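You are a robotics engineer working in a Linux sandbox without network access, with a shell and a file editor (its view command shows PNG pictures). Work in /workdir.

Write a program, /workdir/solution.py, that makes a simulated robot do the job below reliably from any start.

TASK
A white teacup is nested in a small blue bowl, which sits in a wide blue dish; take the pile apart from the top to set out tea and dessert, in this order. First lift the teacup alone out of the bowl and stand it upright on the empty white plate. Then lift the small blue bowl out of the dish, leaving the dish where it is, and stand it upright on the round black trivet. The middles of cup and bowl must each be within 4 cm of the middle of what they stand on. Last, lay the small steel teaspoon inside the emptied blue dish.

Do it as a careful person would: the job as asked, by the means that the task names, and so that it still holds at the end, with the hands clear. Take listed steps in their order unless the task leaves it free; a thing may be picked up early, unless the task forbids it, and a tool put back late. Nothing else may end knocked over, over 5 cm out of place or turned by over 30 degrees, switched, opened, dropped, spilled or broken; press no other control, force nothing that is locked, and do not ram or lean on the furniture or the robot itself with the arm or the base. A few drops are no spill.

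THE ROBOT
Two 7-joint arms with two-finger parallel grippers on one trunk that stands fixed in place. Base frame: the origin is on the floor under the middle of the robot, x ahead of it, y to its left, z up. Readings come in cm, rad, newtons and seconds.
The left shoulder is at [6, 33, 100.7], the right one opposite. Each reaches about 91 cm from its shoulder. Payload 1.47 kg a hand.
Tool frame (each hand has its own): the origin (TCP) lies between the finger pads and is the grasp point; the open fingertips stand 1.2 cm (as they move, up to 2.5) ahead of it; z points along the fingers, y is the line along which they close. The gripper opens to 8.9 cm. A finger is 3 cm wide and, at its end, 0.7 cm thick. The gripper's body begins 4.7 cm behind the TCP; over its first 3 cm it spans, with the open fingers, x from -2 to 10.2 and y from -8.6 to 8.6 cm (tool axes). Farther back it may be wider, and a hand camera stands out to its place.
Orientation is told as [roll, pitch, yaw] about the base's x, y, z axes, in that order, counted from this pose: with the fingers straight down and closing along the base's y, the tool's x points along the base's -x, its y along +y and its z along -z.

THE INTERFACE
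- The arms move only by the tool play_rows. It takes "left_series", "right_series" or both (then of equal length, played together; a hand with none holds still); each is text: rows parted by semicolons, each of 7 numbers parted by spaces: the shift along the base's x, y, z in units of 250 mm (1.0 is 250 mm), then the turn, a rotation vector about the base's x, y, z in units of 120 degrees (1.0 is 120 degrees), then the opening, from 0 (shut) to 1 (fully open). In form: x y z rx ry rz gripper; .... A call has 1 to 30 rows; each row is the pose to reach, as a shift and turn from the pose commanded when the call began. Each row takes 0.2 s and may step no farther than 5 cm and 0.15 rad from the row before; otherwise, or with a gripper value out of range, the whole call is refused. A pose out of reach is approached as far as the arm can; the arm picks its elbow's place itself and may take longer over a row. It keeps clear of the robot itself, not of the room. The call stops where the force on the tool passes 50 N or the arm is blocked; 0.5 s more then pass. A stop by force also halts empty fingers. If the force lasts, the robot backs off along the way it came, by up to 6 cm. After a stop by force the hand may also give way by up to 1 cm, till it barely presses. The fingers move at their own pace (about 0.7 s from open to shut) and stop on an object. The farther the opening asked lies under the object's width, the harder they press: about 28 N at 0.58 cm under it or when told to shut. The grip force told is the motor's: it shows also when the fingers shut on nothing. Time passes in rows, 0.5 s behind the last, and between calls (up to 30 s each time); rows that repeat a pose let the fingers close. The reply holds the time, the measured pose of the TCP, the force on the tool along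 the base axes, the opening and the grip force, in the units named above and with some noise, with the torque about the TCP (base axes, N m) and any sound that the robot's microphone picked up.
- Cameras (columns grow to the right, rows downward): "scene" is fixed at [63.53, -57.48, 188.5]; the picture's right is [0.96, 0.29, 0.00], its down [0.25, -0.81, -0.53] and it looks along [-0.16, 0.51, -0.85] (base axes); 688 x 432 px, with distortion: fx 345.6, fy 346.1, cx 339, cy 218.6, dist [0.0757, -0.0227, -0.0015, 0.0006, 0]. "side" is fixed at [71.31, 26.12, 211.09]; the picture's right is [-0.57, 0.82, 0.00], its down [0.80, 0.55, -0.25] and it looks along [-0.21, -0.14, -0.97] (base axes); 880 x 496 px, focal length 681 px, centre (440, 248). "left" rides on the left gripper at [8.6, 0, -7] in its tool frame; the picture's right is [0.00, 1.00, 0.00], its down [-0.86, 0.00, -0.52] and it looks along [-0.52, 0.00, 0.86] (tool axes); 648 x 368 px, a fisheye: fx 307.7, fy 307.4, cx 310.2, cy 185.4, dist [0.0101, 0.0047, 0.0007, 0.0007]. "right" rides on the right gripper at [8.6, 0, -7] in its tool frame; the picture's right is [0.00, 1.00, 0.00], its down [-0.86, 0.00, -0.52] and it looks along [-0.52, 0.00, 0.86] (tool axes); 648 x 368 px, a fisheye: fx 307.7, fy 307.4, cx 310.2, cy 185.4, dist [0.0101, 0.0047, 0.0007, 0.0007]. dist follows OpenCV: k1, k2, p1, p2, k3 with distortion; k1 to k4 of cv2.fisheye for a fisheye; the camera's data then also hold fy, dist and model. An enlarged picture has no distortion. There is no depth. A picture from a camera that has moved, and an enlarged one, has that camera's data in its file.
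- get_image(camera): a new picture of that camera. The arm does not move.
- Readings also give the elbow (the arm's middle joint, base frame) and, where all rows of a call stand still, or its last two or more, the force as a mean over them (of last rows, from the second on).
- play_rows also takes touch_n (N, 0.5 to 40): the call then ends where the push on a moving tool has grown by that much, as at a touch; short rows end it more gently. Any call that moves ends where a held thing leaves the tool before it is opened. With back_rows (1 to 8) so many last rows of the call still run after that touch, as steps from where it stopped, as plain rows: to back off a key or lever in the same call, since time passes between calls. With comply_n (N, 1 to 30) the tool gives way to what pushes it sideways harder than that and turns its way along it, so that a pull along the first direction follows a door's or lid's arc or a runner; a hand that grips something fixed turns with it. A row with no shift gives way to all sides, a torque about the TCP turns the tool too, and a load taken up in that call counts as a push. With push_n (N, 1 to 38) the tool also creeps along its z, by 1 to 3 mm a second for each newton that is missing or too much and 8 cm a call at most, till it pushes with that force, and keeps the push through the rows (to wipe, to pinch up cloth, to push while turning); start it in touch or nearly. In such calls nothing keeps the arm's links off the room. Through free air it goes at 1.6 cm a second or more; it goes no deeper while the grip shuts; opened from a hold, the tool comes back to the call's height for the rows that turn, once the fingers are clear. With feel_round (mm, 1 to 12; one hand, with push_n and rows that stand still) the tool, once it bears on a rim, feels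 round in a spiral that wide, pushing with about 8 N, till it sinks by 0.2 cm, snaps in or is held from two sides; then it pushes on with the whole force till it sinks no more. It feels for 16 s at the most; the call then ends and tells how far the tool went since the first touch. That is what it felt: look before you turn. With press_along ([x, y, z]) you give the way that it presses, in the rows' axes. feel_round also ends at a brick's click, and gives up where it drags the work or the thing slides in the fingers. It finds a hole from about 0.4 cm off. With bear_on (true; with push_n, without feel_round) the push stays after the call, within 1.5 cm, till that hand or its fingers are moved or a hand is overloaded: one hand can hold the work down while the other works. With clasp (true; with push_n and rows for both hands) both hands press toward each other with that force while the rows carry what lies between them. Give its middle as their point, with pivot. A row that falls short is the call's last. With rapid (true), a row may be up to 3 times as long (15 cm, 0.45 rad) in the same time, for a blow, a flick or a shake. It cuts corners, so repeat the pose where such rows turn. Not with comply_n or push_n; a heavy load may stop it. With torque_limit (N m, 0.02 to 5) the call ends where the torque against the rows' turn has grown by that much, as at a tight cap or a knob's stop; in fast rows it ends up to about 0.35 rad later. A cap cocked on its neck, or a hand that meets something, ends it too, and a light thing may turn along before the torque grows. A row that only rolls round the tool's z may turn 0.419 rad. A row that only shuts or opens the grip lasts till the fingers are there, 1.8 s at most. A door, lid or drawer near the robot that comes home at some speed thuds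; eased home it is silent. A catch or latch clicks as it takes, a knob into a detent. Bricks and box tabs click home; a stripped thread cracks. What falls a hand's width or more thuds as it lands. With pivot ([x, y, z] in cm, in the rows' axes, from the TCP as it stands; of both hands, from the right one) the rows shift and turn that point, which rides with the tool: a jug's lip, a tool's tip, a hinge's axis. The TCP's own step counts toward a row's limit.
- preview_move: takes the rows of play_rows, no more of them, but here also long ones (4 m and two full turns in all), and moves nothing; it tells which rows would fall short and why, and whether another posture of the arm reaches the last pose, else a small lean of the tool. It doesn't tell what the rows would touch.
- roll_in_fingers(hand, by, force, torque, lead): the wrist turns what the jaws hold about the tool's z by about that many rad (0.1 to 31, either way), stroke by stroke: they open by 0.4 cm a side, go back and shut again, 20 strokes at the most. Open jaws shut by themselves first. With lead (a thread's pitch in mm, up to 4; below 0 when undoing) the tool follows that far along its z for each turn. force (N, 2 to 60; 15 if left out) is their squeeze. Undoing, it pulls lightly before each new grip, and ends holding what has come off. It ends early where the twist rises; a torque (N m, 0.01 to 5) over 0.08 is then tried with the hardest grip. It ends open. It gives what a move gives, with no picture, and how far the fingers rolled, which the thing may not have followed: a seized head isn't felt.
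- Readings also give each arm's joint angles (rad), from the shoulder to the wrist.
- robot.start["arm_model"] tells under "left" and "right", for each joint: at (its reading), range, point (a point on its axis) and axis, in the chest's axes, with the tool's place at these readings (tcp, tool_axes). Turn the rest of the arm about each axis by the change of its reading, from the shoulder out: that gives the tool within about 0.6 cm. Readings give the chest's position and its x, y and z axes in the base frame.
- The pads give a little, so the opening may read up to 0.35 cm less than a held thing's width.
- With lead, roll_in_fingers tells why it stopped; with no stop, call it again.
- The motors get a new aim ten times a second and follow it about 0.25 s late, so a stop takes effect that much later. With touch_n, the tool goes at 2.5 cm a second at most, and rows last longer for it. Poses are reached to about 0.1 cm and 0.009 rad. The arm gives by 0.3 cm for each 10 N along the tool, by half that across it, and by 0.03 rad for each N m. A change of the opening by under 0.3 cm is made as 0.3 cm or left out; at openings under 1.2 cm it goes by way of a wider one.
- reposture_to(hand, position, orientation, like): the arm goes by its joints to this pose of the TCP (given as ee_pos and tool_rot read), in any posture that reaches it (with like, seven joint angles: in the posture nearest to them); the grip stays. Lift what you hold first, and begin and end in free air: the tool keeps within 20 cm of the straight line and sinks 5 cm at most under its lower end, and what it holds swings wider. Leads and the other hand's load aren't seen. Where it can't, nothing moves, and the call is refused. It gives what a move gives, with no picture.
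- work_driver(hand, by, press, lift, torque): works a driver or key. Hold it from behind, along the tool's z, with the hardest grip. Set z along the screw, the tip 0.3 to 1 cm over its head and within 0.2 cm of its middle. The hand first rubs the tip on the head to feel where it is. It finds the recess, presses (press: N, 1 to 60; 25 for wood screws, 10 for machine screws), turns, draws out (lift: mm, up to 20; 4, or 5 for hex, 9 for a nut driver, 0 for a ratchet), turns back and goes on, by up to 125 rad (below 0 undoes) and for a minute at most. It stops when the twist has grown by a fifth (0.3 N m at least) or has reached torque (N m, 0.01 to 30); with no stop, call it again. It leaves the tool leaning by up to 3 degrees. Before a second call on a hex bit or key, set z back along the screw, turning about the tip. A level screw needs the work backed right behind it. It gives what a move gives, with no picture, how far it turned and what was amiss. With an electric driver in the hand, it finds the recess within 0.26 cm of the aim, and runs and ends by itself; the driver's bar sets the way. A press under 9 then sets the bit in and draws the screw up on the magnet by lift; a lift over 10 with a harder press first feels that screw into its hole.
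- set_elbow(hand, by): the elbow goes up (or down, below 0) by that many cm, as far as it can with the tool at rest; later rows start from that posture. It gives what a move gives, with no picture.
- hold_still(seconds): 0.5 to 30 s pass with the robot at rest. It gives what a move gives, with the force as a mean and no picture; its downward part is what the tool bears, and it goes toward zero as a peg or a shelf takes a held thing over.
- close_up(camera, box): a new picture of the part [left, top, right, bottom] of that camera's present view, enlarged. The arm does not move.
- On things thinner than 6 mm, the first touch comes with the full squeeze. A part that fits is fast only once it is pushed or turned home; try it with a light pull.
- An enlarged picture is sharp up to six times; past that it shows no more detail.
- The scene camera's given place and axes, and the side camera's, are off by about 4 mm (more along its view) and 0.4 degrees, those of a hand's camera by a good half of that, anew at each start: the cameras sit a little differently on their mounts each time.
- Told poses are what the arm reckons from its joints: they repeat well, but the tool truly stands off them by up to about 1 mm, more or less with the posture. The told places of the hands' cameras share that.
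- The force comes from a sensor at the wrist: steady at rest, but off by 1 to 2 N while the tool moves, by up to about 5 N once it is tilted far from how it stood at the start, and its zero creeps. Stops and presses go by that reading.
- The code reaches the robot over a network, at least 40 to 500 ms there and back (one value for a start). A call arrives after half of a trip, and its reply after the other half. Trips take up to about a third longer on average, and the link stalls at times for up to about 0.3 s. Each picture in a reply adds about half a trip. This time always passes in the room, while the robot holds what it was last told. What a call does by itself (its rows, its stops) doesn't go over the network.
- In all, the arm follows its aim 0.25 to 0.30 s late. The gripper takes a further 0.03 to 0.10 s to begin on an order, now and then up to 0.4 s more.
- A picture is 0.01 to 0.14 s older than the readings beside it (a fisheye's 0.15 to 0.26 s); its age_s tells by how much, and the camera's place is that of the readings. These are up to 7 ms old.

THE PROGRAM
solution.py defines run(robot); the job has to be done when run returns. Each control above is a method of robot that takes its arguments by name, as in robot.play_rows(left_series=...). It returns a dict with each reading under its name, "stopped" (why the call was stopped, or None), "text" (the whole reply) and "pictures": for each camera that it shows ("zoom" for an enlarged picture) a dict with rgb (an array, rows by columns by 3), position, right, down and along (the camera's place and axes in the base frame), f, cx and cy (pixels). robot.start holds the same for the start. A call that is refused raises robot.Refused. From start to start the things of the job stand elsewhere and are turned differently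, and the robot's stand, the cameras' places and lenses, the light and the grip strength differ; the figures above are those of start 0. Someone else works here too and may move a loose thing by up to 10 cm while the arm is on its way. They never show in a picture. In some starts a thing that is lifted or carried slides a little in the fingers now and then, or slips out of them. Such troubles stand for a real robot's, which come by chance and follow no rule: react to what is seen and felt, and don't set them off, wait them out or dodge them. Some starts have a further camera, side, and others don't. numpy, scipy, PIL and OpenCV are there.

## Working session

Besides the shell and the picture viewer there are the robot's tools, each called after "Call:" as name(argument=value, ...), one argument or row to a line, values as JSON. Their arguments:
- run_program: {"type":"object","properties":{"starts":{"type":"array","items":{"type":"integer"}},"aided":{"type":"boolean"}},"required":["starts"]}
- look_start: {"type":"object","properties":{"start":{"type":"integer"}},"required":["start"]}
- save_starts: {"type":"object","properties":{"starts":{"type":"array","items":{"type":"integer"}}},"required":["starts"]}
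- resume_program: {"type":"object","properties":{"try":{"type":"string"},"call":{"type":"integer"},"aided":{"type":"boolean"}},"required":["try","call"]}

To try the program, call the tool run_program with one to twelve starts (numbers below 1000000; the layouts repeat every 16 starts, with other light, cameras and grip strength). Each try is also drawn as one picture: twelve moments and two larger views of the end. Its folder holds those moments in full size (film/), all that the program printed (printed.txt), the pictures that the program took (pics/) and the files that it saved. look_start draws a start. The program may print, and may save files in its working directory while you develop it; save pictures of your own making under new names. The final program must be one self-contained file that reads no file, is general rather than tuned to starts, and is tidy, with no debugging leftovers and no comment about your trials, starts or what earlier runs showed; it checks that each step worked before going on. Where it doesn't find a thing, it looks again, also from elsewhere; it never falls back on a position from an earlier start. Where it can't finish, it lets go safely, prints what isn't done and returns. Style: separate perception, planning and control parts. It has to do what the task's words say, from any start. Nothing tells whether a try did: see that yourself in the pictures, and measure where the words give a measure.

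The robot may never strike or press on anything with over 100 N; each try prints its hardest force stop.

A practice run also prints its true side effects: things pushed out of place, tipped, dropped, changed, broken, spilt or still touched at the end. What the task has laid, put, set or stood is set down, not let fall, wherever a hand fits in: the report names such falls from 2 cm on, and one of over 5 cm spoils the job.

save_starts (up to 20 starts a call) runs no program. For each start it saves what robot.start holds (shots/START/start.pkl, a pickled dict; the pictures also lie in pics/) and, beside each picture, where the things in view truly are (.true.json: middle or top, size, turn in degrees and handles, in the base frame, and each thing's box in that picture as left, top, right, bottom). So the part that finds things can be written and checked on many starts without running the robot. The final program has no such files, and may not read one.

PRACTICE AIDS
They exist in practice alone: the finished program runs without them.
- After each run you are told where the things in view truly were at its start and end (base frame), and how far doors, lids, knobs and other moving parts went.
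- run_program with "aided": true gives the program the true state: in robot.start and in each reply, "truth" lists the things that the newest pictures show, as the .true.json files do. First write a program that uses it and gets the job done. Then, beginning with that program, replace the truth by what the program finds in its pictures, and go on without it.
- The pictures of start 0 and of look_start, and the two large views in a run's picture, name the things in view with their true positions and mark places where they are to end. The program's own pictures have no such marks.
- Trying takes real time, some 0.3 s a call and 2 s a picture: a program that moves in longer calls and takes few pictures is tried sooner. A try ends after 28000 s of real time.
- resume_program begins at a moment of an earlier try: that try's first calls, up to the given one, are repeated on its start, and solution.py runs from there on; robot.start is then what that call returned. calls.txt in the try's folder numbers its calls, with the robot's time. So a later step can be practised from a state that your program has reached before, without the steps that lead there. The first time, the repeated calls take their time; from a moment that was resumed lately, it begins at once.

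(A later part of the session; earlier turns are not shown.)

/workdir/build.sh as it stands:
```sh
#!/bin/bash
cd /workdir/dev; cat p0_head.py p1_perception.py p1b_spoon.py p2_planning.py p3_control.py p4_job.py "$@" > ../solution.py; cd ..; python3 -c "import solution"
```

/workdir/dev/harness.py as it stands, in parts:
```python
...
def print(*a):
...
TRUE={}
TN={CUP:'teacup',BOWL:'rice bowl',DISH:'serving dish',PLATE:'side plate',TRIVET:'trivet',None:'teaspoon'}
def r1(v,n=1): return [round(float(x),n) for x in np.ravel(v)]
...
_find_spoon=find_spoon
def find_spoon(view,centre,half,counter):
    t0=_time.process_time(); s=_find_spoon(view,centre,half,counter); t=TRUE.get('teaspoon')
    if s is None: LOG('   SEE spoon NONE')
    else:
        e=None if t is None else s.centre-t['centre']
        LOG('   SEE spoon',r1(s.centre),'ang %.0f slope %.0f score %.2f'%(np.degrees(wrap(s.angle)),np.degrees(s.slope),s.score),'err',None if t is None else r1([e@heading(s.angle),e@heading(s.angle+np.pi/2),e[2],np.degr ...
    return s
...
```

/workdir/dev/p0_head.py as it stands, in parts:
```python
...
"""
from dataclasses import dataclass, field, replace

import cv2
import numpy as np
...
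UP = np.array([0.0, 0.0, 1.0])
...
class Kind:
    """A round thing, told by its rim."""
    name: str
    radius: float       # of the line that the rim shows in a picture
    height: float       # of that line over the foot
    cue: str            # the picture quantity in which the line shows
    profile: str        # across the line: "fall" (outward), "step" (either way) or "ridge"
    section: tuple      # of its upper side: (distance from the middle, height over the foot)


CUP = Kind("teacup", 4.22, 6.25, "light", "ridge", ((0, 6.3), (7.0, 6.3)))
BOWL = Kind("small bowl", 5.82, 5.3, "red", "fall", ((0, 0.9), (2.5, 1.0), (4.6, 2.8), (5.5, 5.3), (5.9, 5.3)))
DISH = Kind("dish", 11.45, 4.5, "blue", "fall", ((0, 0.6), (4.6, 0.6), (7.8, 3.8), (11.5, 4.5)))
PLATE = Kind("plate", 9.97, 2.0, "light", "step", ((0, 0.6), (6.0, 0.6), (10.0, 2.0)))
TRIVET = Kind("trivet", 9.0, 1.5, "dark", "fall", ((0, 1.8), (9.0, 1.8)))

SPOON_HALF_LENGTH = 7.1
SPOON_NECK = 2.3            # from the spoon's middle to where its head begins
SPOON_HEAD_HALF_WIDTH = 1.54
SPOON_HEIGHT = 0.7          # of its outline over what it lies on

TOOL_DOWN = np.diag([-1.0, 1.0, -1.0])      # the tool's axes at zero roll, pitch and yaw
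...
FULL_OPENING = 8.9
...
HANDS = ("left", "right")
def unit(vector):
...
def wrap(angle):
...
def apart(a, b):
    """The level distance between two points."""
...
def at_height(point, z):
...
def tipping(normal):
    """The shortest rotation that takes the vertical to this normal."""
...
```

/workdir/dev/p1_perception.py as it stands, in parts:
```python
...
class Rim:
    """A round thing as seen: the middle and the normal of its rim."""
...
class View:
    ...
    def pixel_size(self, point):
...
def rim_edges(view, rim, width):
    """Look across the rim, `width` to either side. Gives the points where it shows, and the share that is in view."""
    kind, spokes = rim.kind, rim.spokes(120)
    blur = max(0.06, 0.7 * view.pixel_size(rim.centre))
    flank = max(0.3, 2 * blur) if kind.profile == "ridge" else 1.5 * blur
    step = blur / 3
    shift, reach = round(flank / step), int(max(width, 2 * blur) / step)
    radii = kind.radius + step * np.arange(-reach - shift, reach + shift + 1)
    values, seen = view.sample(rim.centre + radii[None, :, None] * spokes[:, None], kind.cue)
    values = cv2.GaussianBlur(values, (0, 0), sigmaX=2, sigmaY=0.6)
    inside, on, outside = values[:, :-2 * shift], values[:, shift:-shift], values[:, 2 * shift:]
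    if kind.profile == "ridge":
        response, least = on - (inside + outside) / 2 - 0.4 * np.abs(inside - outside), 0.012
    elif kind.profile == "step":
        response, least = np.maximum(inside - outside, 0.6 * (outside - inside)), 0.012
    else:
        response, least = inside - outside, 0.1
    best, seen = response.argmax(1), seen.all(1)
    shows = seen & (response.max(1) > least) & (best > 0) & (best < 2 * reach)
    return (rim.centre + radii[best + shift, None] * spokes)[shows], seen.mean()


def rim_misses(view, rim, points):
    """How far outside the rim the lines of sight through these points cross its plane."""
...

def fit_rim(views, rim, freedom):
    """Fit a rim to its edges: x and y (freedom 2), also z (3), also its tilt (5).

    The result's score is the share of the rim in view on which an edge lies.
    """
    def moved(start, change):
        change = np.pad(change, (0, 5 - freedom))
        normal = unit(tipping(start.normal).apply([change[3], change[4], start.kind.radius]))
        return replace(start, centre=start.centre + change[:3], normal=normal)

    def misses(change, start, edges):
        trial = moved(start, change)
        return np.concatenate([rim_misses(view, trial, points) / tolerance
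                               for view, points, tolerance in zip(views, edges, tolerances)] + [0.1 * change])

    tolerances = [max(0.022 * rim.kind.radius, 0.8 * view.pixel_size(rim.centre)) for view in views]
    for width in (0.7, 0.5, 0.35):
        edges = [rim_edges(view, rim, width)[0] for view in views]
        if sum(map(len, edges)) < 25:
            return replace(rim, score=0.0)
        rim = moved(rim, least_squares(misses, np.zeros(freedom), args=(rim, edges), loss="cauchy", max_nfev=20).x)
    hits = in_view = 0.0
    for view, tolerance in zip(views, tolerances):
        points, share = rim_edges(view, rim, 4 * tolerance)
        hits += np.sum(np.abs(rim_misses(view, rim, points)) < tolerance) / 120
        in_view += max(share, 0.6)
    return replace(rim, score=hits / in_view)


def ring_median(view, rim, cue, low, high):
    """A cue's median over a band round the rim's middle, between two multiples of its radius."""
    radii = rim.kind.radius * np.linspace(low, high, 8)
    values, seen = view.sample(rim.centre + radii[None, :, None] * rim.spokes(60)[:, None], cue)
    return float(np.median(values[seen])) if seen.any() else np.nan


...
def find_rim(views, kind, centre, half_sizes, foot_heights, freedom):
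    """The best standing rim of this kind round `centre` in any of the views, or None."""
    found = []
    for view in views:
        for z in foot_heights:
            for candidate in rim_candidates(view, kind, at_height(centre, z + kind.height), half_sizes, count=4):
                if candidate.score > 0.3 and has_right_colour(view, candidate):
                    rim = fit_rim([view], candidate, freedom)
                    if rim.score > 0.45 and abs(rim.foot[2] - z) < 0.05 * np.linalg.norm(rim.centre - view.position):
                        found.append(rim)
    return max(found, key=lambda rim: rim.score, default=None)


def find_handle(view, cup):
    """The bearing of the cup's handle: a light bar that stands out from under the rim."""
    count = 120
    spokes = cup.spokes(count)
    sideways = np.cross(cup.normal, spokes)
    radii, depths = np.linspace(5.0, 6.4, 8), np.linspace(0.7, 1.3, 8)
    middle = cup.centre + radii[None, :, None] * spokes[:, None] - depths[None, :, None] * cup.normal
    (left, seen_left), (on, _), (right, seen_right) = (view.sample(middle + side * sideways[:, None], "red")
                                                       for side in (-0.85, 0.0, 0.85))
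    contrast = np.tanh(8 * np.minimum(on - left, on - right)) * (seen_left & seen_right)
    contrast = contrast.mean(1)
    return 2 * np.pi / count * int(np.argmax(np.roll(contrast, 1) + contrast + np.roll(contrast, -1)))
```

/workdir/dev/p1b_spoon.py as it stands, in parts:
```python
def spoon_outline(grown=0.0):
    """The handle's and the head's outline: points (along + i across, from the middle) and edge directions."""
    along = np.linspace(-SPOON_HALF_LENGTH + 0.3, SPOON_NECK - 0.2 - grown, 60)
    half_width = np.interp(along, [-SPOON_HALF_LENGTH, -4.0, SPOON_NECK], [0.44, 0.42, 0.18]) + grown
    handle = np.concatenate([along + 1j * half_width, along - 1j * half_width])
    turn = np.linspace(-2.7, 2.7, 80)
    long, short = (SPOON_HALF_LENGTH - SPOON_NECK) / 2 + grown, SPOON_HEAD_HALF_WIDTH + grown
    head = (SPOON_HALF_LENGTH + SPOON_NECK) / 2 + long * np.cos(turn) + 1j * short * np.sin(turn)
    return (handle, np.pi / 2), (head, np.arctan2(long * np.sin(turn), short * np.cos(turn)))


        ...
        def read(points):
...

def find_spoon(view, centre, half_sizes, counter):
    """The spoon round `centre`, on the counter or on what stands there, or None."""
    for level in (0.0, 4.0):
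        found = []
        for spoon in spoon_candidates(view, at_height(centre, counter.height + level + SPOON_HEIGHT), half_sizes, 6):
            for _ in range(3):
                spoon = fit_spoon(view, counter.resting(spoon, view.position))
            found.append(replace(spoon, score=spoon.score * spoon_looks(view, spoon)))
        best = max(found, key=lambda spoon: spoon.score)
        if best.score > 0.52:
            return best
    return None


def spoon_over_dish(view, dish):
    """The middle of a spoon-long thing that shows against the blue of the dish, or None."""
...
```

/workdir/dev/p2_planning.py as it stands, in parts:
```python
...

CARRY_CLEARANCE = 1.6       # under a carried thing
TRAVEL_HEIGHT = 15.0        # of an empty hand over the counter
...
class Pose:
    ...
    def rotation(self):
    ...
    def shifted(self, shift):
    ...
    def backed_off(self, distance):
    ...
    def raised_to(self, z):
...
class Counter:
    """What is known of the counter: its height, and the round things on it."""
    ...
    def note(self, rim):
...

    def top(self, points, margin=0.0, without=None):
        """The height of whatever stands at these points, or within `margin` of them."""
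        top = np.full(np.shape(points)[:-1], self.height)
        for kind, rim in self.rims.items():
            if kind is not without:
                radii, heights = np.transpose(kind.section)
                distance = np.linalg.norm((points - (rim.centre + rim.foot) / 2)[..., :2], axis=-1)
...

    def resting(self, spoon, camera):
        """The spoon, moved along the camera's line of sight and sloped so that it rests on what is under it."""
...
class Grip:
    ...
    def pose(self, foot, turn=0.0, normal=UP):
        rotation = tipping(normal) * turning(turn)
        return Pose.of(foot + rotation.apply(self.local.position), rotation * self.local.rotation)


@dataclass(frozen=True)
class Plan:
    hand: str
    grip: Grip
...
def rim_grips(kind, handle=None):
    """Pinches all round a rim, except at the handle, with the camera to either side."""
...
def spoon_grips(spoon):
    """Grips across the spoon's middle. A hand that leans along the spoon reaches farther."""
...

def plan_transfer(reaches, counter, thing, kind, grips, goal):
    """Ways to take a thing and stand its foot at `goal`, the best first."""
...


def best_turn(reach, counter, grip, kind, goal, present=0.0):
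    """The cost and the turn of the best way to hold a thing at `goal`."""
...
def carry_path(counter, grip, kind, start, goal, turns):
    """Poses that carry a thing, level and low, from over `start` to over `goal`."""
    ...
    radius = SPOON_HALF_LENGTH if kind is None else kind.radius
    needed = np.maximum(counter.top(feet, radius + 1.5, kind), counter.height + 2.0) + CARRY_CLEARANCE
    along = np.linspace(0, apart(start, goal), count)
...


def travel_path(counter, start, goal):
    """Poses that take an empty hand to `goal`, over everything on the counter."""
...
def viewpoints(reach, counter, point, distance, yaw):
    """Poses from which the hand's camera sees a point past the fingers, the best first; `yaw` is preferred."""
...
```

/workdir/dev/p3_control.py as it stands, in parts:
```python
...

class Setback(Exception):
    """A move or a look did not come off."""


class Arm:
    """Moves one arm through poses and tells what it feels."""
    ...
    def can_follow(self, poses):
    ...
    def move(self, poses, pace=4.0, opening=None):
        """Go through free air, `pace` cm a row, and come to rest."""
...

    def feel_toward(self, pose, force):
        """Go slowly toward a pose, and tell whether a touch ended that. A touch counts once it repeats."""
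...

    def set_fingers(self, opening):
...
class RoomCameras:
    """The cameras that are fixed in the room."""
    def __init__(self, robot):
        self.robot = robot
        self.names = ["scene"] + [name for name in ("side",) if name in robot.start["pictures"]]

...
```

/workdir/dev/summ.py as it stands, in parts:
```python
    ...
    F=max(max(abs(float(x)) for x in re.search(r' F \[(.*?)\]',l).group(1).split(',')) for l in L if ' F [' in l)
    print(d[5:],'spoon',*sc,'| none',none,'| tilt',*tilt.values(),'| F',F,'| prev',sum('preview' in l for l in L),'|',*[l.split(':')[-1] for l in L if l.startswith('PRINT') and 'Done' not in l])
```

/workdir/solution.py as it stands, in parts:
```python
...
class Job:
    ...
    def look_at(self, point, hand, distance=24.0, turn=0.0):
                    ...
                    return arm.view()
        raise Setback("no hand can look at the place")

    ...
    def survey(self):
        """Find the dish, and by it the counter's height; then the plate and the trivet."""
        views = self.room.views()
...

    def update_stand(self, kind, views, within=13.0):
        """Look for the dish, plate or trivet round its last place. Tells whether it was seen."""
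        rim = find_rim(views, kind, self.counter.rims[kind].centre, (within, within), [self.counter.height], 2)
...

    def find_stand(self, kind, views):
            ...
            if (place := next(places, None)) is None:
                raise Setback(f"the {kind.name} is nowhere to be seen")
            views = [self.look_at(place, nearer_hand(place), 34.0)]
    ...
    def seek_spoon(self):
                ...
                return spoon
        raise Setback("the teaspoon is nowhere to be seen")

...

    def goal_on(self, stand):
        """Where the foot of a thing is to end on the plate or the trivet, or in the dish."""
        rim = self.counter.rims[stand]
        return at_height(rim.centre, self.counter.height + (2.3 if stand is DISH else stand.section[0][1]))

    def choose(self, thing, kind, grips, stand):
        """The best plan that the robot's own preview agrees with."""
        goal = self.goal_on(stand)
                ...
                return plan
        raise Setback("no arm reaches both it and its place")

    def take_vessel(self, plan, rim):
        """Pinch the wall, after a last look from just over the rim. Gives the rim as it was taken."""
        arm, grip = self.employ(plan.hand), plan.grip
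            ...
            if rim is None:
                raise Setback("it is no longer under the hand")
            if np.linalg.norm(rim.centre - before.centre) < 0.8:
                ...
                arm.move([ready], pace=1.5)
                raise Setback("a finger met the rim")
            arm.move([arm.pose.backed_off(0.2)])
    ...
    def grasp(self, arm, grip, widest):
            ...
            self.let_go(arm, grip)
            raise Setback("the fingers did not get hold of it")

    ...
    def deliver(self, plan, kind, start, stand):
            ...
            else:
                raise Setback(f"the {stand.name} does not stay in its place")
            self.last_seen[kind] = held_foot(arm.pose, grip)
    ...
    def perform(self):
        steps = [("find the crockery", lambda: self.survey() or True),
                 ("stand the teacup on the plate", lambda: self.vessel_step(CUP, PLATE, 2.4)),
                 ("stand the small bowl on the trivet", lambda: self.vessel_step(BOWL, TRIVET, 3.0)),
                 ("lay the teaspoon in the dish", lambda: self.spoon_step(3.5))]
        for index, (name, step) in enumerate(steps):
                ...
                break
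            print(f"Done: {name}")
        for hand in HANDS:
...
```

```bash
cd /workdir && python3 - <<'E'
s=open('dev/p1b_spoon.py').read()
s=s.replace('def find_spoon(view, centre, half_sizes, counter):','def find_spoon(view, centre, half_sizes, counter, least_score):').replace('if best.score > 0.52:','if best.score > least_score:')
open('dev/p1b_spoon.py','w').write(s)
s=open('dev/p2_planning.py').read()
s=s.replace('CARRY_CLEARANCE = 1.6       # under a carried thing','CARRY_CLEARANCE = 2.5       # under a carried thing, which may sag in the fingers')
open('dev/p2_planning.py','w').write(s)
s=open('dev/harness.py').read()
s=s.replace('def find_spoon(view,centre,half,counter):','def find_spoon(view,centre,half,counter,least):').replace('_find_spoon(view,centre,half,counter)','_find_spoon(view,centre,half,counter,least)')
open('dev/harness.py','w').write(s)
E
cat > dev/p4_job.py <<'E'
class Arms:
    """Both arms: one works at a time, while the other rests out of its way."""

    def __init__(self, robot, counter):
        self.counter = counter
        self.by_hand = {hand: Arm(robot, hand) for hand in HANDS}
        self.reaches = {hand: arm.reach for hand, arm in self.by_hand.items()}
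        self.working = HANDS[0]
        self.resting = set()

    def rest(self, hand):
        if hand not in self.resting:
            arm = self.by_hand[hand]
            arm.withdraw(travel_path(self.counter, arm.pose, arm.reach.rest(self.counter)))
            self.resting.add(hand)

    def employ(self, hand):
        self.rest(HANDS[1 - HANDS.index(hand)])
        self.resting.discard(hand)
        self.working = hand
        return self.by_hand[hand]

    def look_at(self, point, hand, distance, turn=0.0):
        """A view of a point, by this hand if it can; `turn` asks for one from another side."""
        for candidate in sorted(HANDS, key=lambda name: name != hand):
            arm = self.by_hand[candidate]
            for pose in viewpoints(arm.reach, self.counter, point, distance, arm.pose.yaw + turn)[:12]:
                path = travel_path(self.counter, arm.pose, pose)
                if self.employ(candidate).can_follow(path):
                    arm.move(path, opening=FULL_OPENING)
                    return arm.view()
        raise Setback("no hand can look at the place")


def pinch_wall(arm, grip, rim):
    """From just over the rim, slip the fingers down both sides of the wall and shut them."""
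    taking = grip.pose(rim.foot, normal=rim.normal)
    arm.move([taking.backed_off(grip.depth + 1.0)], pace=1.0)
    if arm.feel_toward(taking, 3.0):
        if np.linalg.norm(arm.pose.position - taking.position) > grip.depth - 0.9:
            let_go(arm, grip)
            raise Setback("a finger met the rim")
        arm.move([arm.pose.backed_off(0.2)])
    grasp(arm, grip)


def pinch_handle(arm, grip, taking):
    """Feel for what the spoon lies on, and shut the fingers just over that."""
    arm.move([taking.shifted(1.8 * UP)], pace=1.5)
    if arm.feel_toward(taking.shifted(-1.2 * UP), 2.0):
        arm.move([arm.pose.shifted(0.2 * UP)])
    grasp(arm, grip)


def grasp(arm, grip):
    arm.set_fingers(0.0)
    if not arm.holding or arm.width > WIDEST_HOLD:
        let_go(arm, grip)
        raise Setback("the fingers did not get hold of it")


def lower_till_borne(arm, grip, counter):
    """Lower the held thing till something bears it."""
    arm.feel_toward(arm.pose.shifted((counter.height - 1.0 - grip.foot(arm.pose)[2]) * UP), 1.5)


def let_go(arm, grip):
    arm.set_fingers(grip.opening)
    arm.move([arm.pose.backed_off(grip.depth + 2.5)], pace=1.5)


# =============================================================================
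# The job
# =============================================================================

WORKSPACE_MIDDLE = np.array([60.0, 0.0, 0.0])
WORKSPACE_HALF_SIZES = (24.0, 78.0)
WORKTOP_HEIGHTS = (82.0, 90.0, 98.0)        # where the search for the counter begins
FOOT_HEIGHTS = (0.3, 1.1, 1.9)              # over the counter, of a cup or bowl that stands on something
ATTEMPTS = 8


def nearer_hand(point):
    return "left" if point[1] > 0 else "right"


class Scout:
    """Looks for things, moving a hand's camera where needed, and notes them on the counter."""

    def __init__(self, arms, room, counter):
        self.arms, self.room, self.counter = arms, room, counter
        self.last_seen = {}

    def sweep(self):
        """Places all along the counter: the free ones first, and of those the nearest to the working hand."""
        rims = self.counter.rims
        x = rims[DISH].centre[0] if DISH in rims else WORKSPACE_MIDDLE[0]
        hand = self.arms.by_hand[self.arms.working].pose.position
        places = [np.array([x, y, self.counter.height + 2.0]) for y in np.linspace(-58, 42, 6)]
        return sorted(places, key=lambda place: apart(place, hand) + 40 * (self.counter.top(place, 4.0) > place[2] - 1))

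    def looks(self, kind, hand):
        """Views with the places they show: round where a thing was last, from two sides, and then everywhere."""
        if kind in self.last_seen:
            place = at_height(self.last_seen[kind], self.counter.height + max(kind.height, 4.0))
            for turn in (0.0, np.pi / 2):
                yield self.arms.look_at(place, hand, 24.0, turn), place, (15, 15)
        for place in self.sweep():
            yield self.arms.look_at(place, nearer_hand(place), 34.0, np.pi / 4), place, (22, 22)

    def survey(self):
        """Find the dish, and by it the counter's height; then the plate and the trivet."""
        counter, views = self.counter, self.room.views()
        if dish := find_rim(views, DISH, WORKSPACE_MIDDLE, WORKSPACE_HALF_SIZES, WORKTOP_HEIGHTS, 3):
            counter.height = dish.foot[2]
        for kind in (DISH, PLATE, TRIVET):
            self.stand_anywhere(kind, views)
        place = counter.rims[DISH].centre
        view = self.arms.look_at(place, nearer_hand(counter.rims[PLATE].centre), 30.0)
        dish = find_rim([view], DISH, place, (13, 13), counter.height + np.array([-1.5, 0.0, 1.5]), 3)
        if not dish:
            raise Setback("the dish does not show from close by")
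        counter.height = dish.foot[2]
        counter.note(dish)
        counter.note(Rim(BOWL, dish.foot + (DISH.seat + BOWL.height) * UP))
        for kind in (PLATE, TRIVET):
            self.stand_nearby(kind, views)
        self.last_seen[CUP] = self.last_seen[BOWL] = dish.centre
        return True

    def stand_nearby(self, kind, views):
        """Look for the dish, plate or trivet round its last place. Tells whether it was seen."""
        rim = find_rim(views, kind, self.counter.rims[kind].centre, (13, 13), [self.counter.height], 2)
        if rim:
            self.counter.note(rim)
        return rim is not None

    def stand_anywhere(self, kind, views):
        """Look for the dish, plate or trivet in these views, and failing that with the hands."""
        for tried in chain([views], ([view] for view, _, _ in self.looks(kind, self.arms.working))):
            if rim := find_rim(tried, kind, WORKSPACE_MIDDLE, WORKSPACE_HALF_SIZES, [self.counter.height], 2):
                self.counter.note(rim)
                return
        raise Setback(f"the {kind.name} is nowhere to be seen")

    def stand_stays(self, stand, view, tolerance):
        """Tell whether a stand is still at its place: by this view, or else by the room's coarser ones."""
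        place = self.counter.rims[stand].centre
        if not self.stand_nearby(stand, [view]):
            self.stand_nearby(stand, self.room.views())
            tolerance += 1.5
        return apart(self.counter.rims[stand].centre, place) < tolerance

    def vessel_in(self, view, kind, place, half_sizes):
        rim = find_rim([view], kind, place, half_sizes, self.counter.height + np.array(FOOT_HEIGHTS), 5)
        if rim and rim.tilt < np.radians(7):
            rim = fit_rim(view, replace(rim, normal=UP), 3)
        if rim:
            self.counter.note(rim)
            self.last_seen[kind] = rim.centre
        return rim

    def vessel(self, kind, hand):
        """The cup or the bowl, with the view that shows it."""
        for view, place, half_sizes in self.looks(kind, hand):
            if rim := self.vessel_in(view, kind, place, half_sizes):
                return rim, view
        raise Setback(f"the {kind.name} is nowhere to be seen")

    def spoon(self):
        for view, place, half_sizes in self.looks(SPOON, self.arms.working):
            if spoon := find_spoon(view, place, half_sizes, self.counter, 0.48):
                self.last_seen[SPOON] = spoon.centre
                return spoon
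        raise Setback("the teaspoon is nowhere to be seen")

    def spoon_is_in_dish(self, tolerance):
        place = self.counter.rims[DISH].centre
        if SPOON not in self.last_seen or apart(self.last_seen[SPOON], place) > 2 * DISH.radius:
            return False
        for turn in (0.0, np.pi / 2):
            view = self.arms.look_at(place, self.arms.working, 27.0, turn)
            if self.stand_nearby(DISH, [view]):
                place = self.counter.rims[DISH].centre
                middle = spoon_over_dish(view, self.counter.rims[DISH])
                if middle is not None and apart(middle, place) < tolerance:
                    return True
        return False


class Job:
    def __init__(self, robot):
        self.setbacks = (Setback, robot.Refused)
        self.counter = Counter(WORKTOP_HEIGHTS[1])
        self.arms = Arms(robot, self.counter)
        self.scout = Scout(self.arms, RoomCameras(robot), self.counter)

    def choose(self, kind, thing, grips, stand):
        """The best plan that the robot's own preview agrees with."""
        goal = self.counter.goal_on(stand)
        for plan in plan_transfer(self.arms.reaches, self.counter, kind, thing, grips, goal)[:20]:
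            arm = self.arms.employ(plan.hand)
            taking = plan.grip.pose(thing.foot, normal=thing.normal)
            if arm.can_follow([*travel_path(self.counter, arm.pose, taking),
                               *carry_path(self.counter, plan.grip, kind, thing.foot, goal, (0.0, plan.turn)),
                               plan.grip.pose(goal, plan.turn)]):
                return plan
        raise Setback("no arm reaches both it and its place")

    def take_vessel(self, plan, rim):
        """Pinch the wall, after a last look from just over the rim. Gives the rim as it was taken."""
        arm, grip = self.arms.employ(plan.hand), plan.grip
        for _ in range(3):
            ready = grip.pose(rim.foot, normal=rim.normal).backed_off(grip.depth + 2.0)
            arm.move(travel_path(self.counter, arm.pose, ready), opening=grip.opening)
            before, rim = rim, self.scout.vessel_in(arm.view(), rim.kind, rim.centre, (3, 3))
            if not rim:
                break
            if np.linalg.norm(rim.centre - before.centre) < 0.8:
                pinch_wall(arm, grip, rim)
                return rim
        raise Setback("it is no longer under the hand")

    def take_spoon(self, plan, spoon):
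        """Pinch the handle, after a last look from just over it. Gives the spoon as it was taken."""
        arm, grip = self.arms.employ(plan.hand), plan.grip
        ready = grip.pose(spoon.foot, normal=spoon.normal).shifted(4.0 * UP)
        arm.move(travel_path(self.counter, arm.pose, ready), pace=3.0, opening=grip.opening)
        seen = find_spoon(arm.view(), spoon.centre, (3, 3), self.counter, 0.38)
        if not seen or apart(seen.centre, spoon.centre) > 2.0 or abs(wrap(seen.angle - spoon.angle)) > 0.2:
            raise Setback("it is no longer under the hand")
        pinch_handle(arm, grip, grip.pose(seen.foot, wrap(seen.angle - spoon.angle), seen.normal))
        return seen

    def carry(self, arm, plan, kind, start, stand):
        """Carry the held thing onto its stand, and follow the stand if that has moved."""
        grip, turns = plan.grip, (0.0, plan.turn)
        for _ in range(5):
            goal = self.counter.goal_on(stand)
            path = carry_path(self.counter, grip, kind, start, goal, turns)
            arm.move([arm.pose.raised_to(path[0].position[2])] + path, pace=2.5)
            if self.scout.stand_stays(stand, arm.view(held_bodies(kind, grip.foot(arm.pose))), 1.2):
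                lower_till_borne(arm, grip, self.counter)
                view = arm.view(held_bodies(kind, grip.foot(arm.pose)))
                if not arm.holding or self.scout.stand_stays(stand, view, 2.0):
                    return
            _, turn = best_turn(arm.reach, self.counter, grip, kind, self.counter.goal_on(stand), turns[1])
            start, turns = goal, (turns[1], turn)
        raise Setback(f"the {stand.name} does not stay in its place")

    def deliver(self, plan, kind, start, stand):
        """Set the held thing down on its stand; after a setback, wherever it is by then."""
        arm, grip = self.arms.employ(plan.hand), plan.grip
        self.counter.rims.pop(kind, None)
        try:
            self.carry(arm, plan, kind, start, stand)
        except self.setbacks:
            if arm.holding:
                lower_till_borne(arm, grip, self.counter)
            raise
        finally:
            self.scout.last_seen[kind] = grip.foot(arm.pose)
            let_go(arm, grip)

    def vessel_step(self, kind, stand, tolerance):
        """Tell whether the cup or bowl stands upright on its stand; if it doesn't, take it there."""
        rim, view = self.scout.vessel(kind, nearer_hand(self.counter.rims[stand].centre))
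        if apart(rim.centre, self.counter.rims[stand].centre) > 12 or not self.scout.stand_nearby(stand, [view]):
            self.scout.stand_nearby(stand, self.scout.room.views())
        if apart(rim.centre, self.counter.rims[stand].centre) < tolerance and rim.tilt < np.radians(10):
            return True
        plan = self.choose(kind, rim, rim_grips(kind, find_handle(view, rim) if kind is CUP else None), stand)
        self.deliver(plan, kind, self.take_vessel(plan, rim).foot, stand)
        return False

    def spoon_step(self, tolerance):
        """Tell whether the spoon lies in the dish; if it doesn't, take it there."""
        if self.scout.spoon_is_in_dish(tolerance):
            return True
        spoon = self.scout.spoon()
        plan = self.choose(SPOON, spoon, spoon_grips(spoon), DISH)
        self.deliver(plan, SPOON, self.take_spoon(plan, spoon).foot, DISH)
        return False

    def see_through(self, name, step):
        """Repeat a step till it finds its work done. Tells whether it came to that."""
        for _ in range(ATTEMPTS):
            try:
                if step():
                    print(f"Done: {name}")
                    return True
            except self.setbacks as setback:
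                print(f"Setback ({name}): {setback}")
        return False

    def perform(self):
        steps = [("find the crockery", self.scout.survey),
                 ("stand the teacup on the plate", lambda: self.vessel_step(CUP, PLATE, 2.4)),
                 ("stand the small bowl on the trivet", lambda: self.vessel_step(BOWL, TRIVET, 3.0)),
                 ("lay the teaspoon in the dish", lambda: self.spoon_step(3.8))]
        while steps and self.see_through(*steps[0]):
            steps.pop(0)
        for name, _ in steps:
            print(f"Not done: {name}")
        for hand in HANDS:
            try:
                self.arms.rest(hand)
            except self.setbacks as setback:
                print(f"Not done: withdraw the {hand} hand ({setback})")


def run(robot):
    Job(robot).perform()
E
python3 - <<'E'
import os; os.chdir('/workdir')
def sub(f,*pairs):
    s=open(f).read()
    for a,b in pairs:
        assert s.count(a)==1,(f,a,s.count(a)); s=s.replace(a,b)
    open(f,'w').write(s)
sub('dev/p0_head.py',
('from dataclasses import dataclass, field, replace\n','from dataclasses import dataclass, field, replace\nfrom itertools import chain\n'),
('''    """A round thing, told by its rim."""
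    name: str
    radius: float       # of the line that the rim shows in a picture
    height: float       # of that line over the foot
    cue: str            # the picture quantity in which the line shows
    profile: str        # across the line: "fall" (outward), "step" (either way) or "ridge"
    section: tuple      # of its upper side: (distance from the middle, height over the foot)
''','''    """A thing of the job, told by its outline. The round ones have a rim for that."""
    name: str
    radius: float           # of the outline
    height: float           # of the outline over the foot
    cue: str = ""           # the picture quantity in which the rim shows
    profile: str = ""       # across the rim: "fall" (outward), "step" (either way) or "ridge"
    section: tuple = ()     # of the upper side: (distance from the middle, height over the foot)

    @property
    def seat(self):
        """The height over the foot at which another thing stands in or on it."""
        return self.section[0][1]
'''),
('''
SPOON_HALF_LENGTH = 7.1
''','''SPOON = Kind("teaspoon", 7.1, 0.7)
'''),
('SPOON_HEIGHT = 0.7          # of its outline over what it lies on\n',''))
for f in('p1_perception','p1b_spoon','p2_planning'):
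    s=open('dev/%s.py'%f).read(); open('dev/%s.py'%f,'w').write(s.replace('SPOON_HALF_LENGTH','SPOON.radius').replace('SPOON_HEIGHT','SPOON.height'))
s=open('dev/p1_perception.py').read()
i=s.index('def fit_rim'); j=s.index('def ring_median')
s=s[:i]+'''def fit_rim(view, rim, freedom):
    """Fit a rim to its edges: x and y (freedom 2), also z (3), also its tilt (5).

    The result's score is the share of the rim in view on which an edge lies.
    """
    def moved(start, change):
        change = np.pad(change, (0, 5 - freedom))
        normal = unit(tipping(start.normal).apply([change[3], change[4], start.kind.radius]))
        return replace(start, centre=start.centre + change[:3], normal=normal)

    def misses(change, start, edges):
        return np.concatenate([rim_misses(view, moved(start, change), edges) / tolerance, 0.1 * change])

    tolerance = max(0.022 * rim.kind.radius, 0.8 * view.pixel_size(rim.centre))
    for width in (0.7, 0.5, 0.35):
        edges, _ = rim_edges(view, rim, width)
        if len(edges) < 25:
            return replace(rim, score=0.0)
        rim = moved(rim, least_squares(misses, np.zeros(freedom), args=(rim, edges), loss="cauchy", max_nfev=20).x)
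    edges, in_view = rim_edges(view, rim, 4 * tolerance)
    hits = np.sum(np.abs(rim_misses(view, rim, edges)) < tolerance) / RIM_SPOKES
    return replace(rim, score=hits / max(in_view, 0.6))


'''+s[j:]
s=s.replace('fit_rim([view], candidate','fit_rim(view, candidate').replace('rim.kind, rim.spokes(120)','rim.kind, rim.spokes(RIM_SPOKES)')
s='RIM_SPOKES = 120        # lines across a rim along which its edge is sought\n\n\n'+s
s=s.replace('''def find_handle(''','''def held_bodies(kind, foot):
    """The convex bodies by which a held thing blocks the hand camera's view."""
    if kind is SPOON:
        return []
    spokes = Rim(kind, foot).spokes(16)
    return [np.vstack([foot + share * kind.radius * spokes + level * kind.height * UP
                       for share, level in ((0.55, 0.0), (0.92, 0.4), (1.05, 1.0))])]


def find_handle(''')
open('dev/p1_perception.py','w').write(s)
sub('dev/p2_planning.py',
('    def top(self','''    def goal_on(self, stand):
        """Where a thing's foot is to end. The spoon spans the dish's well, about half way up."""
        return at_height(self.rims[stand].centre, self.height + (DISH.height / 2 if stand is DISH else stand.seat))

    def top(self'''),
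('''rotation * self.local.rotation)
''','''rotation * self.local.rotation)

    def foot(self, pose):
        """Where the thing's foot is while the tool holds it at this pose."""
        return pose.position - (pose.rotation * self.local.rotation.inv()).apply(self.local.position)
'''),
('def plan_transfer(reaches, counter, thing, kind, grips, goal)','def plan_transfer(reaches, counter, kind, thing, grips, goal)'),
('''    radius = SPOON.radius if kind is None else kind.radius
''',''),('counter.top(feet, radius + 1.5, kind)','counter.top(feet, kind.radius + 1.5, kind)'))
sub('dev/p3_control.py',
('class Setback','WIDEST_HOLD = 1.6       # of the fingers on one wall or on the spoon\'s handle\n\n\nclass Setback'),
('    def feel_toward','''    def withdraw(self, poses):
        """Go through the poses, or else from the first to the last by whatever posture reaches it."""
        if self.can_follow(poses):
            self.move(poses)
            return
        self.move(poses[:1])
        self.reading = self.robot.reposture_to(hand=self.hand, position=poses[-1].position.tolist(),
                                               orientation=poses[-1].rotation.as_euler("xyz").tolist())

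    def feel_toward'''),
('''        self.names = ["scene"] + [name for name in ("side",) if name in robot.start["pictures"]]''','''        self.names = [name for name in robot.start["pictures"] if name not in HANDS] or ["scene"]'''))
sub('dev/harness.py',("None:'teaspoon'","SPOON:'teaspoon'"))
E
cat > dev/h_drop.py <<'E'
import os,random
RNG=random.Random(os.urandom(8))
DROP={}
def _rc(self,robot): self.robot=robot; self.names=['scene']
RoomCameras.__init__=_rc
_carry=Job.carry
def carry(self,arm,plan,kind,start,stand):
    if kind in DROP:
        lo,hi=DROP.pop(kind); play=arm._play
        def _play(steps,**o):
            del arm._play
            k=max(2,int(round(len(steps)*RNG.uniform(lo,hi))))
            play(steps[:k]); f=plan.grip.foot(arm.pose); arm.set_fingers(2.6); arm.move([arm.pose.backed_off(1.5)]); arm.set_fingers(0.0)
            print('TEST drop',kind.name,'at',r1(f-start)); return True
        arm._play=_play
    return _carry(self,arm,plan,kind,start,stand)
Job.carry=carry
E
echo "DROP.update({SPOON:(.25,.95)})" > dev/h_cfg.py; ./build.sh harness.py h_drop.py h_cfg.py && sed -i "s/l.split(':')\[-1\]/l.split(':')[-1].replace('PRINT','')/" dev/summ.py
```

```text
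(no output)
```

Call:
run_program(
  starts=[40,41,42,43,44,45,46,47],
  aided=true,
)

```text
start 40: the program ran to its end; ended at 135 s after 88 calls; force stops 0; side effects: none; picture: runs/013_start40/film.png
truly, at the start (base frame, cm): teacup middle [64.0, 4.9, 95.1], turned -90.0 degrees; side plate middle [66.2, 33.8, 91.0], turned 3.0 degrees; rice bowl middle [64.0, 4.9, 93.3], turned -90.0 degrees; trivet middle [67.8, -27.7, 90.9], turned 21.0 degrees; teaspoon middle [65.6, -49.7, 90.7], turned 72.0 degrees; serving dish middle [64.0, 5.0, 92.2], turned -90.0 degrees
truly, at the end (base frame, cm): teacup middle [65.8, 32.9, 93.7], turned -95.0 degrees; side plate middle [66.2, 33.8, 91.0], turned 3.0 degrees; rice bowl middle [67.8, -26.9, 94.5], turned -97.0 degrees; trivet middle [67.8, -27.7, 90.9], turned 21.0 degrees; teaspoon middle [62.7, 4.0, 92.8], turned 32.0 degrees; serving dish middle [64.0, 5.0, 92.2], turned -90.0 degrees
truly, parts that move: left burner knob turns from 0 (shut) to 170 (open) degrees: 0 at the start, 0 to 0 on the way, 0 at the end; middle burner knob turns from 0 (shut) to 170 (open) degrees: 0 at the start, 0 to 0 on the way, 0 at the end; kitchen scale tare button slides from 0 (shut) to 2 (open) mm: -0 at the start, -0 to -0 on the way, -0 at the end; right burner knob turns from 0 (shut) to 170 (open) degrees: 0 at the start, 0 to 0 on the way, 0 at the end; left pan cupboard door turns from 0 (shut) to 108 (open) degrees: 0 at the start, 0 to 0 on the way, 0 at the end; store cupboard door turns from 0 (shut) to 108 (open) degrees: 0 at the start, 0 to 0 on the way, 0 at the end
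TEST drop teaspoon at [-0.7, 29.8, 9.3]
Setback (lay the teaspoon in the dish): it slipped out of the fingers

start 41: the program ran to its end; ended at 624 s after 306 calls; force stops 0; side effects: teaspoon was let fall 3 cm into its place; picture: runs/013_start41/film.png
truly, at the start (base frame, cm): teacup middle [64.0, 4.9, 95.1], turned -90.0 degrees; side plate middle [61.1, 34.9, 91.0], turned 168.0 degrees; rice bowl middle [64.0, 4.9, 93.3], turned -90.0 degrees; trivet middle [60.6, -20.0, 90.9], turned 174.0 degrees; teaspoon middle [70.1, -37.1, 90.7], turned -160.0 degrees; serving dish middle [64.0, 5.0, 92.2], turned -90.0 degrees
truly, at the end (base frame, cm): teacup middle [61.7, 34.8, 93.7], turned -93.0 degrees; side plate middle [61.1, 34.9, 91.0], turned 168.0 degrees; rice bowl middle [61.4, -19.4, 94.5], turned -95.0 degrees; trivet middle [60.6, -20.0, 90.9], turned 175.0 degrees; teaspoon middle [64.7, -16.6, 96.4], turned -162.0 degrees; serving dish middle [64.0, 5.0, 92.2], turned -90.0 degrees
truly, parts that move: left burner knob turns from 0 (shut) to 170 (open) degrees: 0 at the start, 0 to 0 on the way, 0 at the end; middle burner knob turns from 0 (shut) to 170 (open) degrees: 0 at the start, 0 to 0 on the way, 0 at the end; kitchen scale tare button slides from 0 (shut) to 2 (open) mm: -0 at the start, -0 to -0 on the way, -0 at the end; right burner knob turns from 0 (shut) to 170 (open) degrees: 0 at the start, 0 to 0 on the way, 0 at the end
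TEST drop teaspoon at [-3.2, 22.5, 9.7]
Setback (lay the teaspoon in the dish): it slipped out of the fingers
Setback (lay the teaspoon in the dish): the teaspoon is nowhere to be seen
Setback (lay the teaspoon in the dish): the teaspoon is nowhere to be seen
Setback (lay the teaspoon in the dish): the teaspoon is nowhere to be seen
Setback (lay the teaspoon in the dish): the teaspoon is nowhere to be seen
Setback (lay the teaspoon in the dish): the teaspoon is nowhere to be seen
Setback (lay the teaspoon in the dish): the teaspoon is nowhere to be seen
Setback (lay the teaspoon in the dish): the teaspoon is nowhere to be seen
Not done: lay the teaspoon in the dish

start 42: the program ran to its end; ended at 204 s after 134 calls; force stops 0; side effects: none; picture: runs/013_start42/film.png
truly, at the start (base frame, cm): teacup middle [59.0, 9.9, 95.1], turned -90.0 degrees; side plate middle [54.8, 55.6, 91.0], turned -88.0 degrees; rice bowl middle [59.0, 9.9, 93.3], turned -90.0 degrees; trivet middle [61.1, -15.7, 90.9], turned -14.0 degrees; teaspoon middle [58.6, -48.9, 90.7], turned -139.0 degrees; serving dish middle [59.0, 10.0, 92.2], turned -90.0 degrees
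truly, at the end (base frame, cm): teacup middle [54.9, 54.2, 93.7], turned -93.0 degrees; side plate middle [54.8, 55.6, 91.0], turned -88.0 degrees; rice bowl middle [61.9, -14.8, 94.5], turned -91.0 degrees; trivet middle [61.1, -15.7, 90.9], turned -14.0 degrees; teaspoon middle [59.8, 10.3, 93.2], turned -156.0 degrees; serving dish middle [59.1, 11.1, 92.2], turned -93.0 degrees
truly, parts that move: left burner knob turns from 0 (shut) to 170 (open) degrees: 0 at the start, 0 to 0 on the way, 0 at the end; middle burner knob turns from 0 (shut) to 170 (open) degrees: 0 at the start, 0 to 0 on the way, 0 at the end; kitchen scale tare button slides from 0 (shut) to 2 (open) mm: -0 at the start, -0 to -0 on the way, -0 at the end; right burner knob turns from 0 (shut) to 170 (open) degrees: 0 at the start, 0 to 0 on the way, 0 at the end; left pan cupboard door turns from 0 (shut) to 108 (open) degrees: 0 at the start, 0 to 0 on the way, 0 at the end; store cupboard door turns from 0 (shut) to 108 (open) degrees: 0 at the start, 0 to 0 on the way, 0 at the end
TEST drop teaspoon at [0.4, 46.2, 9.4]
Setback (lay the teaspoon in the dish): it slipped out of the fingers
Setback (lay the teaspoon in the dish): the fingers did not get hold of it
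Setback (lay the teaspoon in the dish): it is no longer under the hand

start 43: the program ran to its end; ended at 101 s after 72 calls; force stops 0; side effects: teaspoon was let fall 4 cm into its place; picture: runs/013_start43/film.png
truly, at the start (base frame, cm): teacup middle [64.0, 9.9, 95.1], turned -90.0 degrees; side plate middle [63.5, 45.7, 91.0], turned 153.0 degrees; rice bowl middle [64.0, 9.9, 93.3], turned -90.0 degrees; trivet middle [62.4, -17.3, 90.9], turned -93.0 degrees; teaspoon middle [56.7, -49.0, 90.7], turned 28.0 degrees; serving dish middle [64.0, 10.0, 92.2], turned -90.0 degrees
truly, at the end (base frame, cm): teacup middle [63.8, 44.6, 93.7], turned -89.0 degrees; side plate middle [63.5, 45.7, 91.0], turned 153.0 degrees; rice bowl middle [62.3, -16.2, 94.5], turned -90.0 degrees; trivet middle [62.4, -17.3, 90.9], turned -93.0 degrees; teaspoon middle [62.7, 6.8, 93.1], turned 29.0 degrees; serving dish middle [64.0, 10.0, 92.2], turned -90.0 degrees
truly, parts that move: left burner knob turns from 0 (shut) to 170 (open) degrees: 0 at the start, 0 to 0 on the way, 0 at the end; middle burner knob turns from 0 (shut) to 170 (open) degrees: 0 at the start, 0 to 0 on the way, 0 at the end; kitchen scale tare button slides from 0 (shut) to 2 (open) mm: -0 at the start, -0 to -0 on the way, -0 at the end; right burner knob turns from 0 (shut) to 170 (open) degrees: 0 at the start, 0 to 0 on the way, 0 at the end; left pan cupboard door turns from 0 (shut) to 108 (open) degrees: 0 at the start, 0 to 0 on the way, 0 at the end
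TEST drop teaspoon at [7.0, 55.7, 6.9]
Setback (lay the teaspoon in the dish): it slipped out of the fingers

start 44: the program ran to its end; ended at 599 s after 267 calls; force stops 0; side effects: teaspoon was let fall 3 cm into its place; picture: runs/013_start44/film.png
truly, at the start (base frame, cm): teacup middle [59.0, 4.9, 95.1], turned -90.0 degrees; side plate middle [57.2, 36.0, 91.0], turned -62.0 degrees; rice bowl middle [59.0, 4.9, 93.3], turned -90.0 degrees; trivet middle [56.5, -19.5, 90.9], turned -75.0 degrees; teaspoon middle [53.8, -50.1, 90.7], turned 59.0 degrees; serving dish middle [59.0, 5.0, 92.2], turned -90.0 degrees
truly, at the end (base frame, cm): teacup middle [58.2, 34.5, 93.7], turned -96.0 degrees; side plate middle [57.2, 36.0, 91.0], turned -62.0 degrees; rice bowl middle [57.2, -20.2, 94.5], turned -99.0 degrees; trivet middle [56.5, -19.5, 90.9], turned -75.0 degrees; teaspoon middle [54.6, -23.5, 96.3], turned 57.0 degrees; serving dish middle [59.0, 5.0, 92.2], turned -90.0 degrees
truly, parts that move: left burner knob turns from 0 (shut) to 170 (open) degrees: 0 at the start, 0 to 0 on the way, 0 at the end; middle burner knob turns from 0 (shut) to 170 (open) degrees: 0 at the start, 0 to 0 on the way, 0 at the end; kitchen scale tare button slides from 0 (shut) to 2 (open) mm: -0 at the start, -0 to -0 on the way, -0 at the end; right burner knob turns from 0 (shut) to 170 (open) degrees: 0 at the start, 0 to 0 on the way, 0 at the end; left pan cupboard door turns from 0 (shut) to 108 (open) degrees: 0 at the start, 0 to 0 on the way, 0 at the end
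TEST drop teaspoon at [2.7, 28.4, 9.3]
Setback (lay the teaspoon in the dish): it slipped out of the fingers
Setback (lay the teaspoon in the dish): the teaspoon is nowhere to be seen
Setback (lay the teaspoon in the dish): the teaspoon is nowhere to be seen
Setback (lay the teaspoon in the dish): the teaspoon is nowhere to be seen
Setback (lay the teaspoon in the dish): the teaspoon is nowhere to be seen
Setback (lay the teaspoon in the dish): the fingers did not get hold of it
Setback (lay the teaspoon in the dish): the teaspoon is nowhere to be seen
Setback (lay the teaspoon in the dish): the teaspoon is nowhere to be seen
Not done: lay the teaspoon in the dish

start 45: the program ran to its end; ended at 210 s after 110 calls; force stops 0; side effects: none; picture: runs/013_start45/film.png
truly, at the start (base frame, cm): teacup middle [64.0, 9.9, 95.1], turned -90.0 degrees; side plate middle [64.8, 49.8, 91.0], turned -124.0 degrees; rice bowl middle [64.0, 9.9, 93.3], turned -90.0 degrees; trivet middle [59.2, -15.1, 90.9], turned 163.0 degrees; teaspoon middle [58.6, -44.2, 90.7], turned -102.0 degrees; serving dish middle [64.0, 10.0, 92.2], turned -90.0 degrees
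truly, at the end (base frame, cm): teacup middle [65.6, 48.8, 93.7], turned -94.0 degrees; side plate middle [64.8, 49.8, 91.0], turned -124.0 degrees; rice bowl middle [59.5, -15.8, 94.5], turned -101.0 degrees; trivet middle [59.2, -15.1, 90.9], turned 163.0 degrees; teaspoon middle [63.5, 9.3, 92.8], turned -149.0 degrees; serving dish middle [64.0, 10.0, 92.2], turned -90.0 degrees
truly, parts that move: left burner knob turns from 0 (shut) to 170 (open) degrees: 0 at the start, 0 to 0 on the way, 0 at the end; middle burner knob turns from 0 (shut) to 170 (open) degrees: 0 at the start, 0 to 0 on the way, 0 at the end; kitchen scale tare button slides from 0 (shut) to 2 (open) mm: -0 at the start, -0 to -0 on the way, -0 at the end; right burner knob turns from 0 (shut) to 170 (open) degrees: 0 at the start, 0 to 0 on the way, 0 at the end; left pan cupboard door turns from 0 (shut) to 108 (open) degrees: 0 at the start, 0 to 0 on the way, 0 at the end
Setback (lay the teaspoon in the dish): it is no longer under the hand
TEST drop teaspoon at [0.6, 6.3, 4.5]
Setback (lay the teaspoon in the dish): it slipped out of the fingers
Setback (lay the teaspoon in the dish): it slipped out of the fingers

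start 46: the program ran to its end; ended at 458 s after 244 calls; force stops 0; side effects: teaspoon was let fall 4 cm into its place; picture: runs/013_start46/film.png
truly, at the start (base frame, cm): teacup middle [59.0, 14.9, 95.1], turned -90.0 degrees; side plate middle [54.4, 62.5, 91.0], turned 8.0 degrees; rice bowl middle [59.0, 14.9, 93.3], turned -90.0 degrees; trivet middle [59.2, -8.4, 90.9], turned -91.0 degrees; teaspoon middle [57.8, -30.8, 90.7], turned -74.0 degrees; serving dish middle [59.0, 15.0, 92.2], turned -90.0 degrees
truly, at the end (base frame, cm): teacup middle [54.1, 61.6, 93.7], turned -90.0 degrees; side plate middle [54.4, 62.5, 91.0], turned 8.0 degrees; rice bowl middle [59.3, -7.0, 94.5], turned -87.0 degrees; trivet middle [59.2, -8.4, 90.9], turned -91.0 degrees; teaspoon middle [54.2, -16.1, 91.7], turned -56.0 degrees; serving dish middle [59.0, 15.0, 92.2], turned -90.0 degrees; middle burner knob middle [77.7, -20.0, 91.7], turned to 0.0 degrees (shut 0.0, open 170.0); left burner knob middle [77.7, -8.0, 91.7], turned to 0.0 degrees (shut 0.0, open 170.0); red silicone spatula middle [89.3, -29.9, 91.2], turned -82.0 degrees
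truly, parts that move: left burner knob turns from 0 (shut) to 170 (open) degrees: 0 at the start, 0 to 0 on the way, 0 at the end; middle burner knob turns from 0 (shut) to 170 (open) degrees: 0 at the start, 0 to 0 on the way, 0 at the end; kitchen scale tare button slides from 0 (shut) to 2 (open) mm: -0 at the start, -0 to -0 on the way, -0 at the end; right burner knob turns from 0 (shut) to 170 (open) degrees: 0 at the start, 0 to 0 on the way, 0 at the end; left pan cupboard door turns from 0 (shut) to 108 (open) degrees: 0 at the start, 0 to 0 on the way, 0 at the end
TEST drop teaspoon at [0.2, 12.1, 10.1]
Setback (lay the teaspoon in the dish): it slipped out of the fingers
Setback (lay the teaspoon in the dish): the teaspoon is nowhere to be seen
Setback (lay the teaspoon in the dish): the teaspoon is nowhere to be seen
Setback (lay the teaspoon in the dish): it is no longer under the hand
Setback (lay the teaspoon in the dish): it is no longer under the hand
Setback (lay the teaspoon in the dish): the left arm fell short of a pose
Setback (lay the teaspoon in the dish): the left arm fell short of a pose
Setback (lay the teaspoon in the dish): the left arm fell short of a pose
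Not done: lay the teaspoon in the dish
Not done: withdraw the left hand (the left arm fell short of a pose)

start 47: the program ran to its end; ended at 631 s after 334 calls; force stops 0; side effects: teaspoon was dropped, not set down; teaspoon was let fall 8 cm into its place; picture: runs/013_start47/film.png
truly, at the start (base frame, cm): teacup middle [64.0, 9.9, 95.1], turned -90.0 degrees; side plate middle [62.3, 45.9, 91.0], turned -150.0 degrees; rice bowl middle [64.0, 9.9, 93.3], turned -90.0 degrees; trivet middle [61.6, -20.8, 90.9], turned -14.0 degrees; teaspoon middle [69.0, -42.7, 90.7], turned 176.0 degrees; serving dish middle [64.0, 10.0, 92.2], turned -90.0 degrees
truly, at the end (base frame, cm): teacup middle [62.5, 45.0, 93.7], turned -89.0 degrees; side plate middle [62.3, 45.9, 91.0], turned -150.0 degrees; rice bowl middle [62.2, -22.0, 94.5], turned -92.0 degrees; trivet middle [61.6, -20.8, 90.9], turned -14.0 degrees; teaspoon middle [68.4, -7.6, 90.7], turned -148.0 degrees; serving dish middle [64.0, 10.0, 92.2], turned -90.0 degrees
truly, parts that move: left burner knob turns from 0 (shut) to 170 (open) degrees: 0 at the start, 0 to 0 on the way, 0 at the end; middle burner knob turns from 0 (shut) to 170 (open) degrees: 0 at the start, 0 to 0 on the way, 0 at the end; kitchen scale tare button slides from 0 (shut) to 2 (open) mm: -0 at the start, -0 to -0 on the way, -0 at the end; right burner knob turns from 0 (shut) to 170 (open) degrees: 0 at the start, 0 to 0 on the way, 0 at the end
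TEST drop teaspoon at [-3.1, 35.1, 7.8]
Setback (lay the teaspoon in the dish): it slipped out of the fingers
Setback (lay the teaspoon in the dish): the teaspoon is nowhere to be seen
Setback (lay the teaspoon in the dish): the teaspoon is nowhere to be seen
Setback (lay the teaspoon in the dish): it is no longer under the hand
Setback (lay the teaspoon in the dish): the teaspoon is nowhere to be seen
Setback (lay the teaspoon in the dish): the teaspoon is nowhere to be seen
Setback (lay the teaspoon in the dish): the teaspoon is nowhere to be seen
Setback (lay the teaspoon in the dish): the teaspoon is nowhere to be seen
Not done: lay the teaspoon in the dish
```

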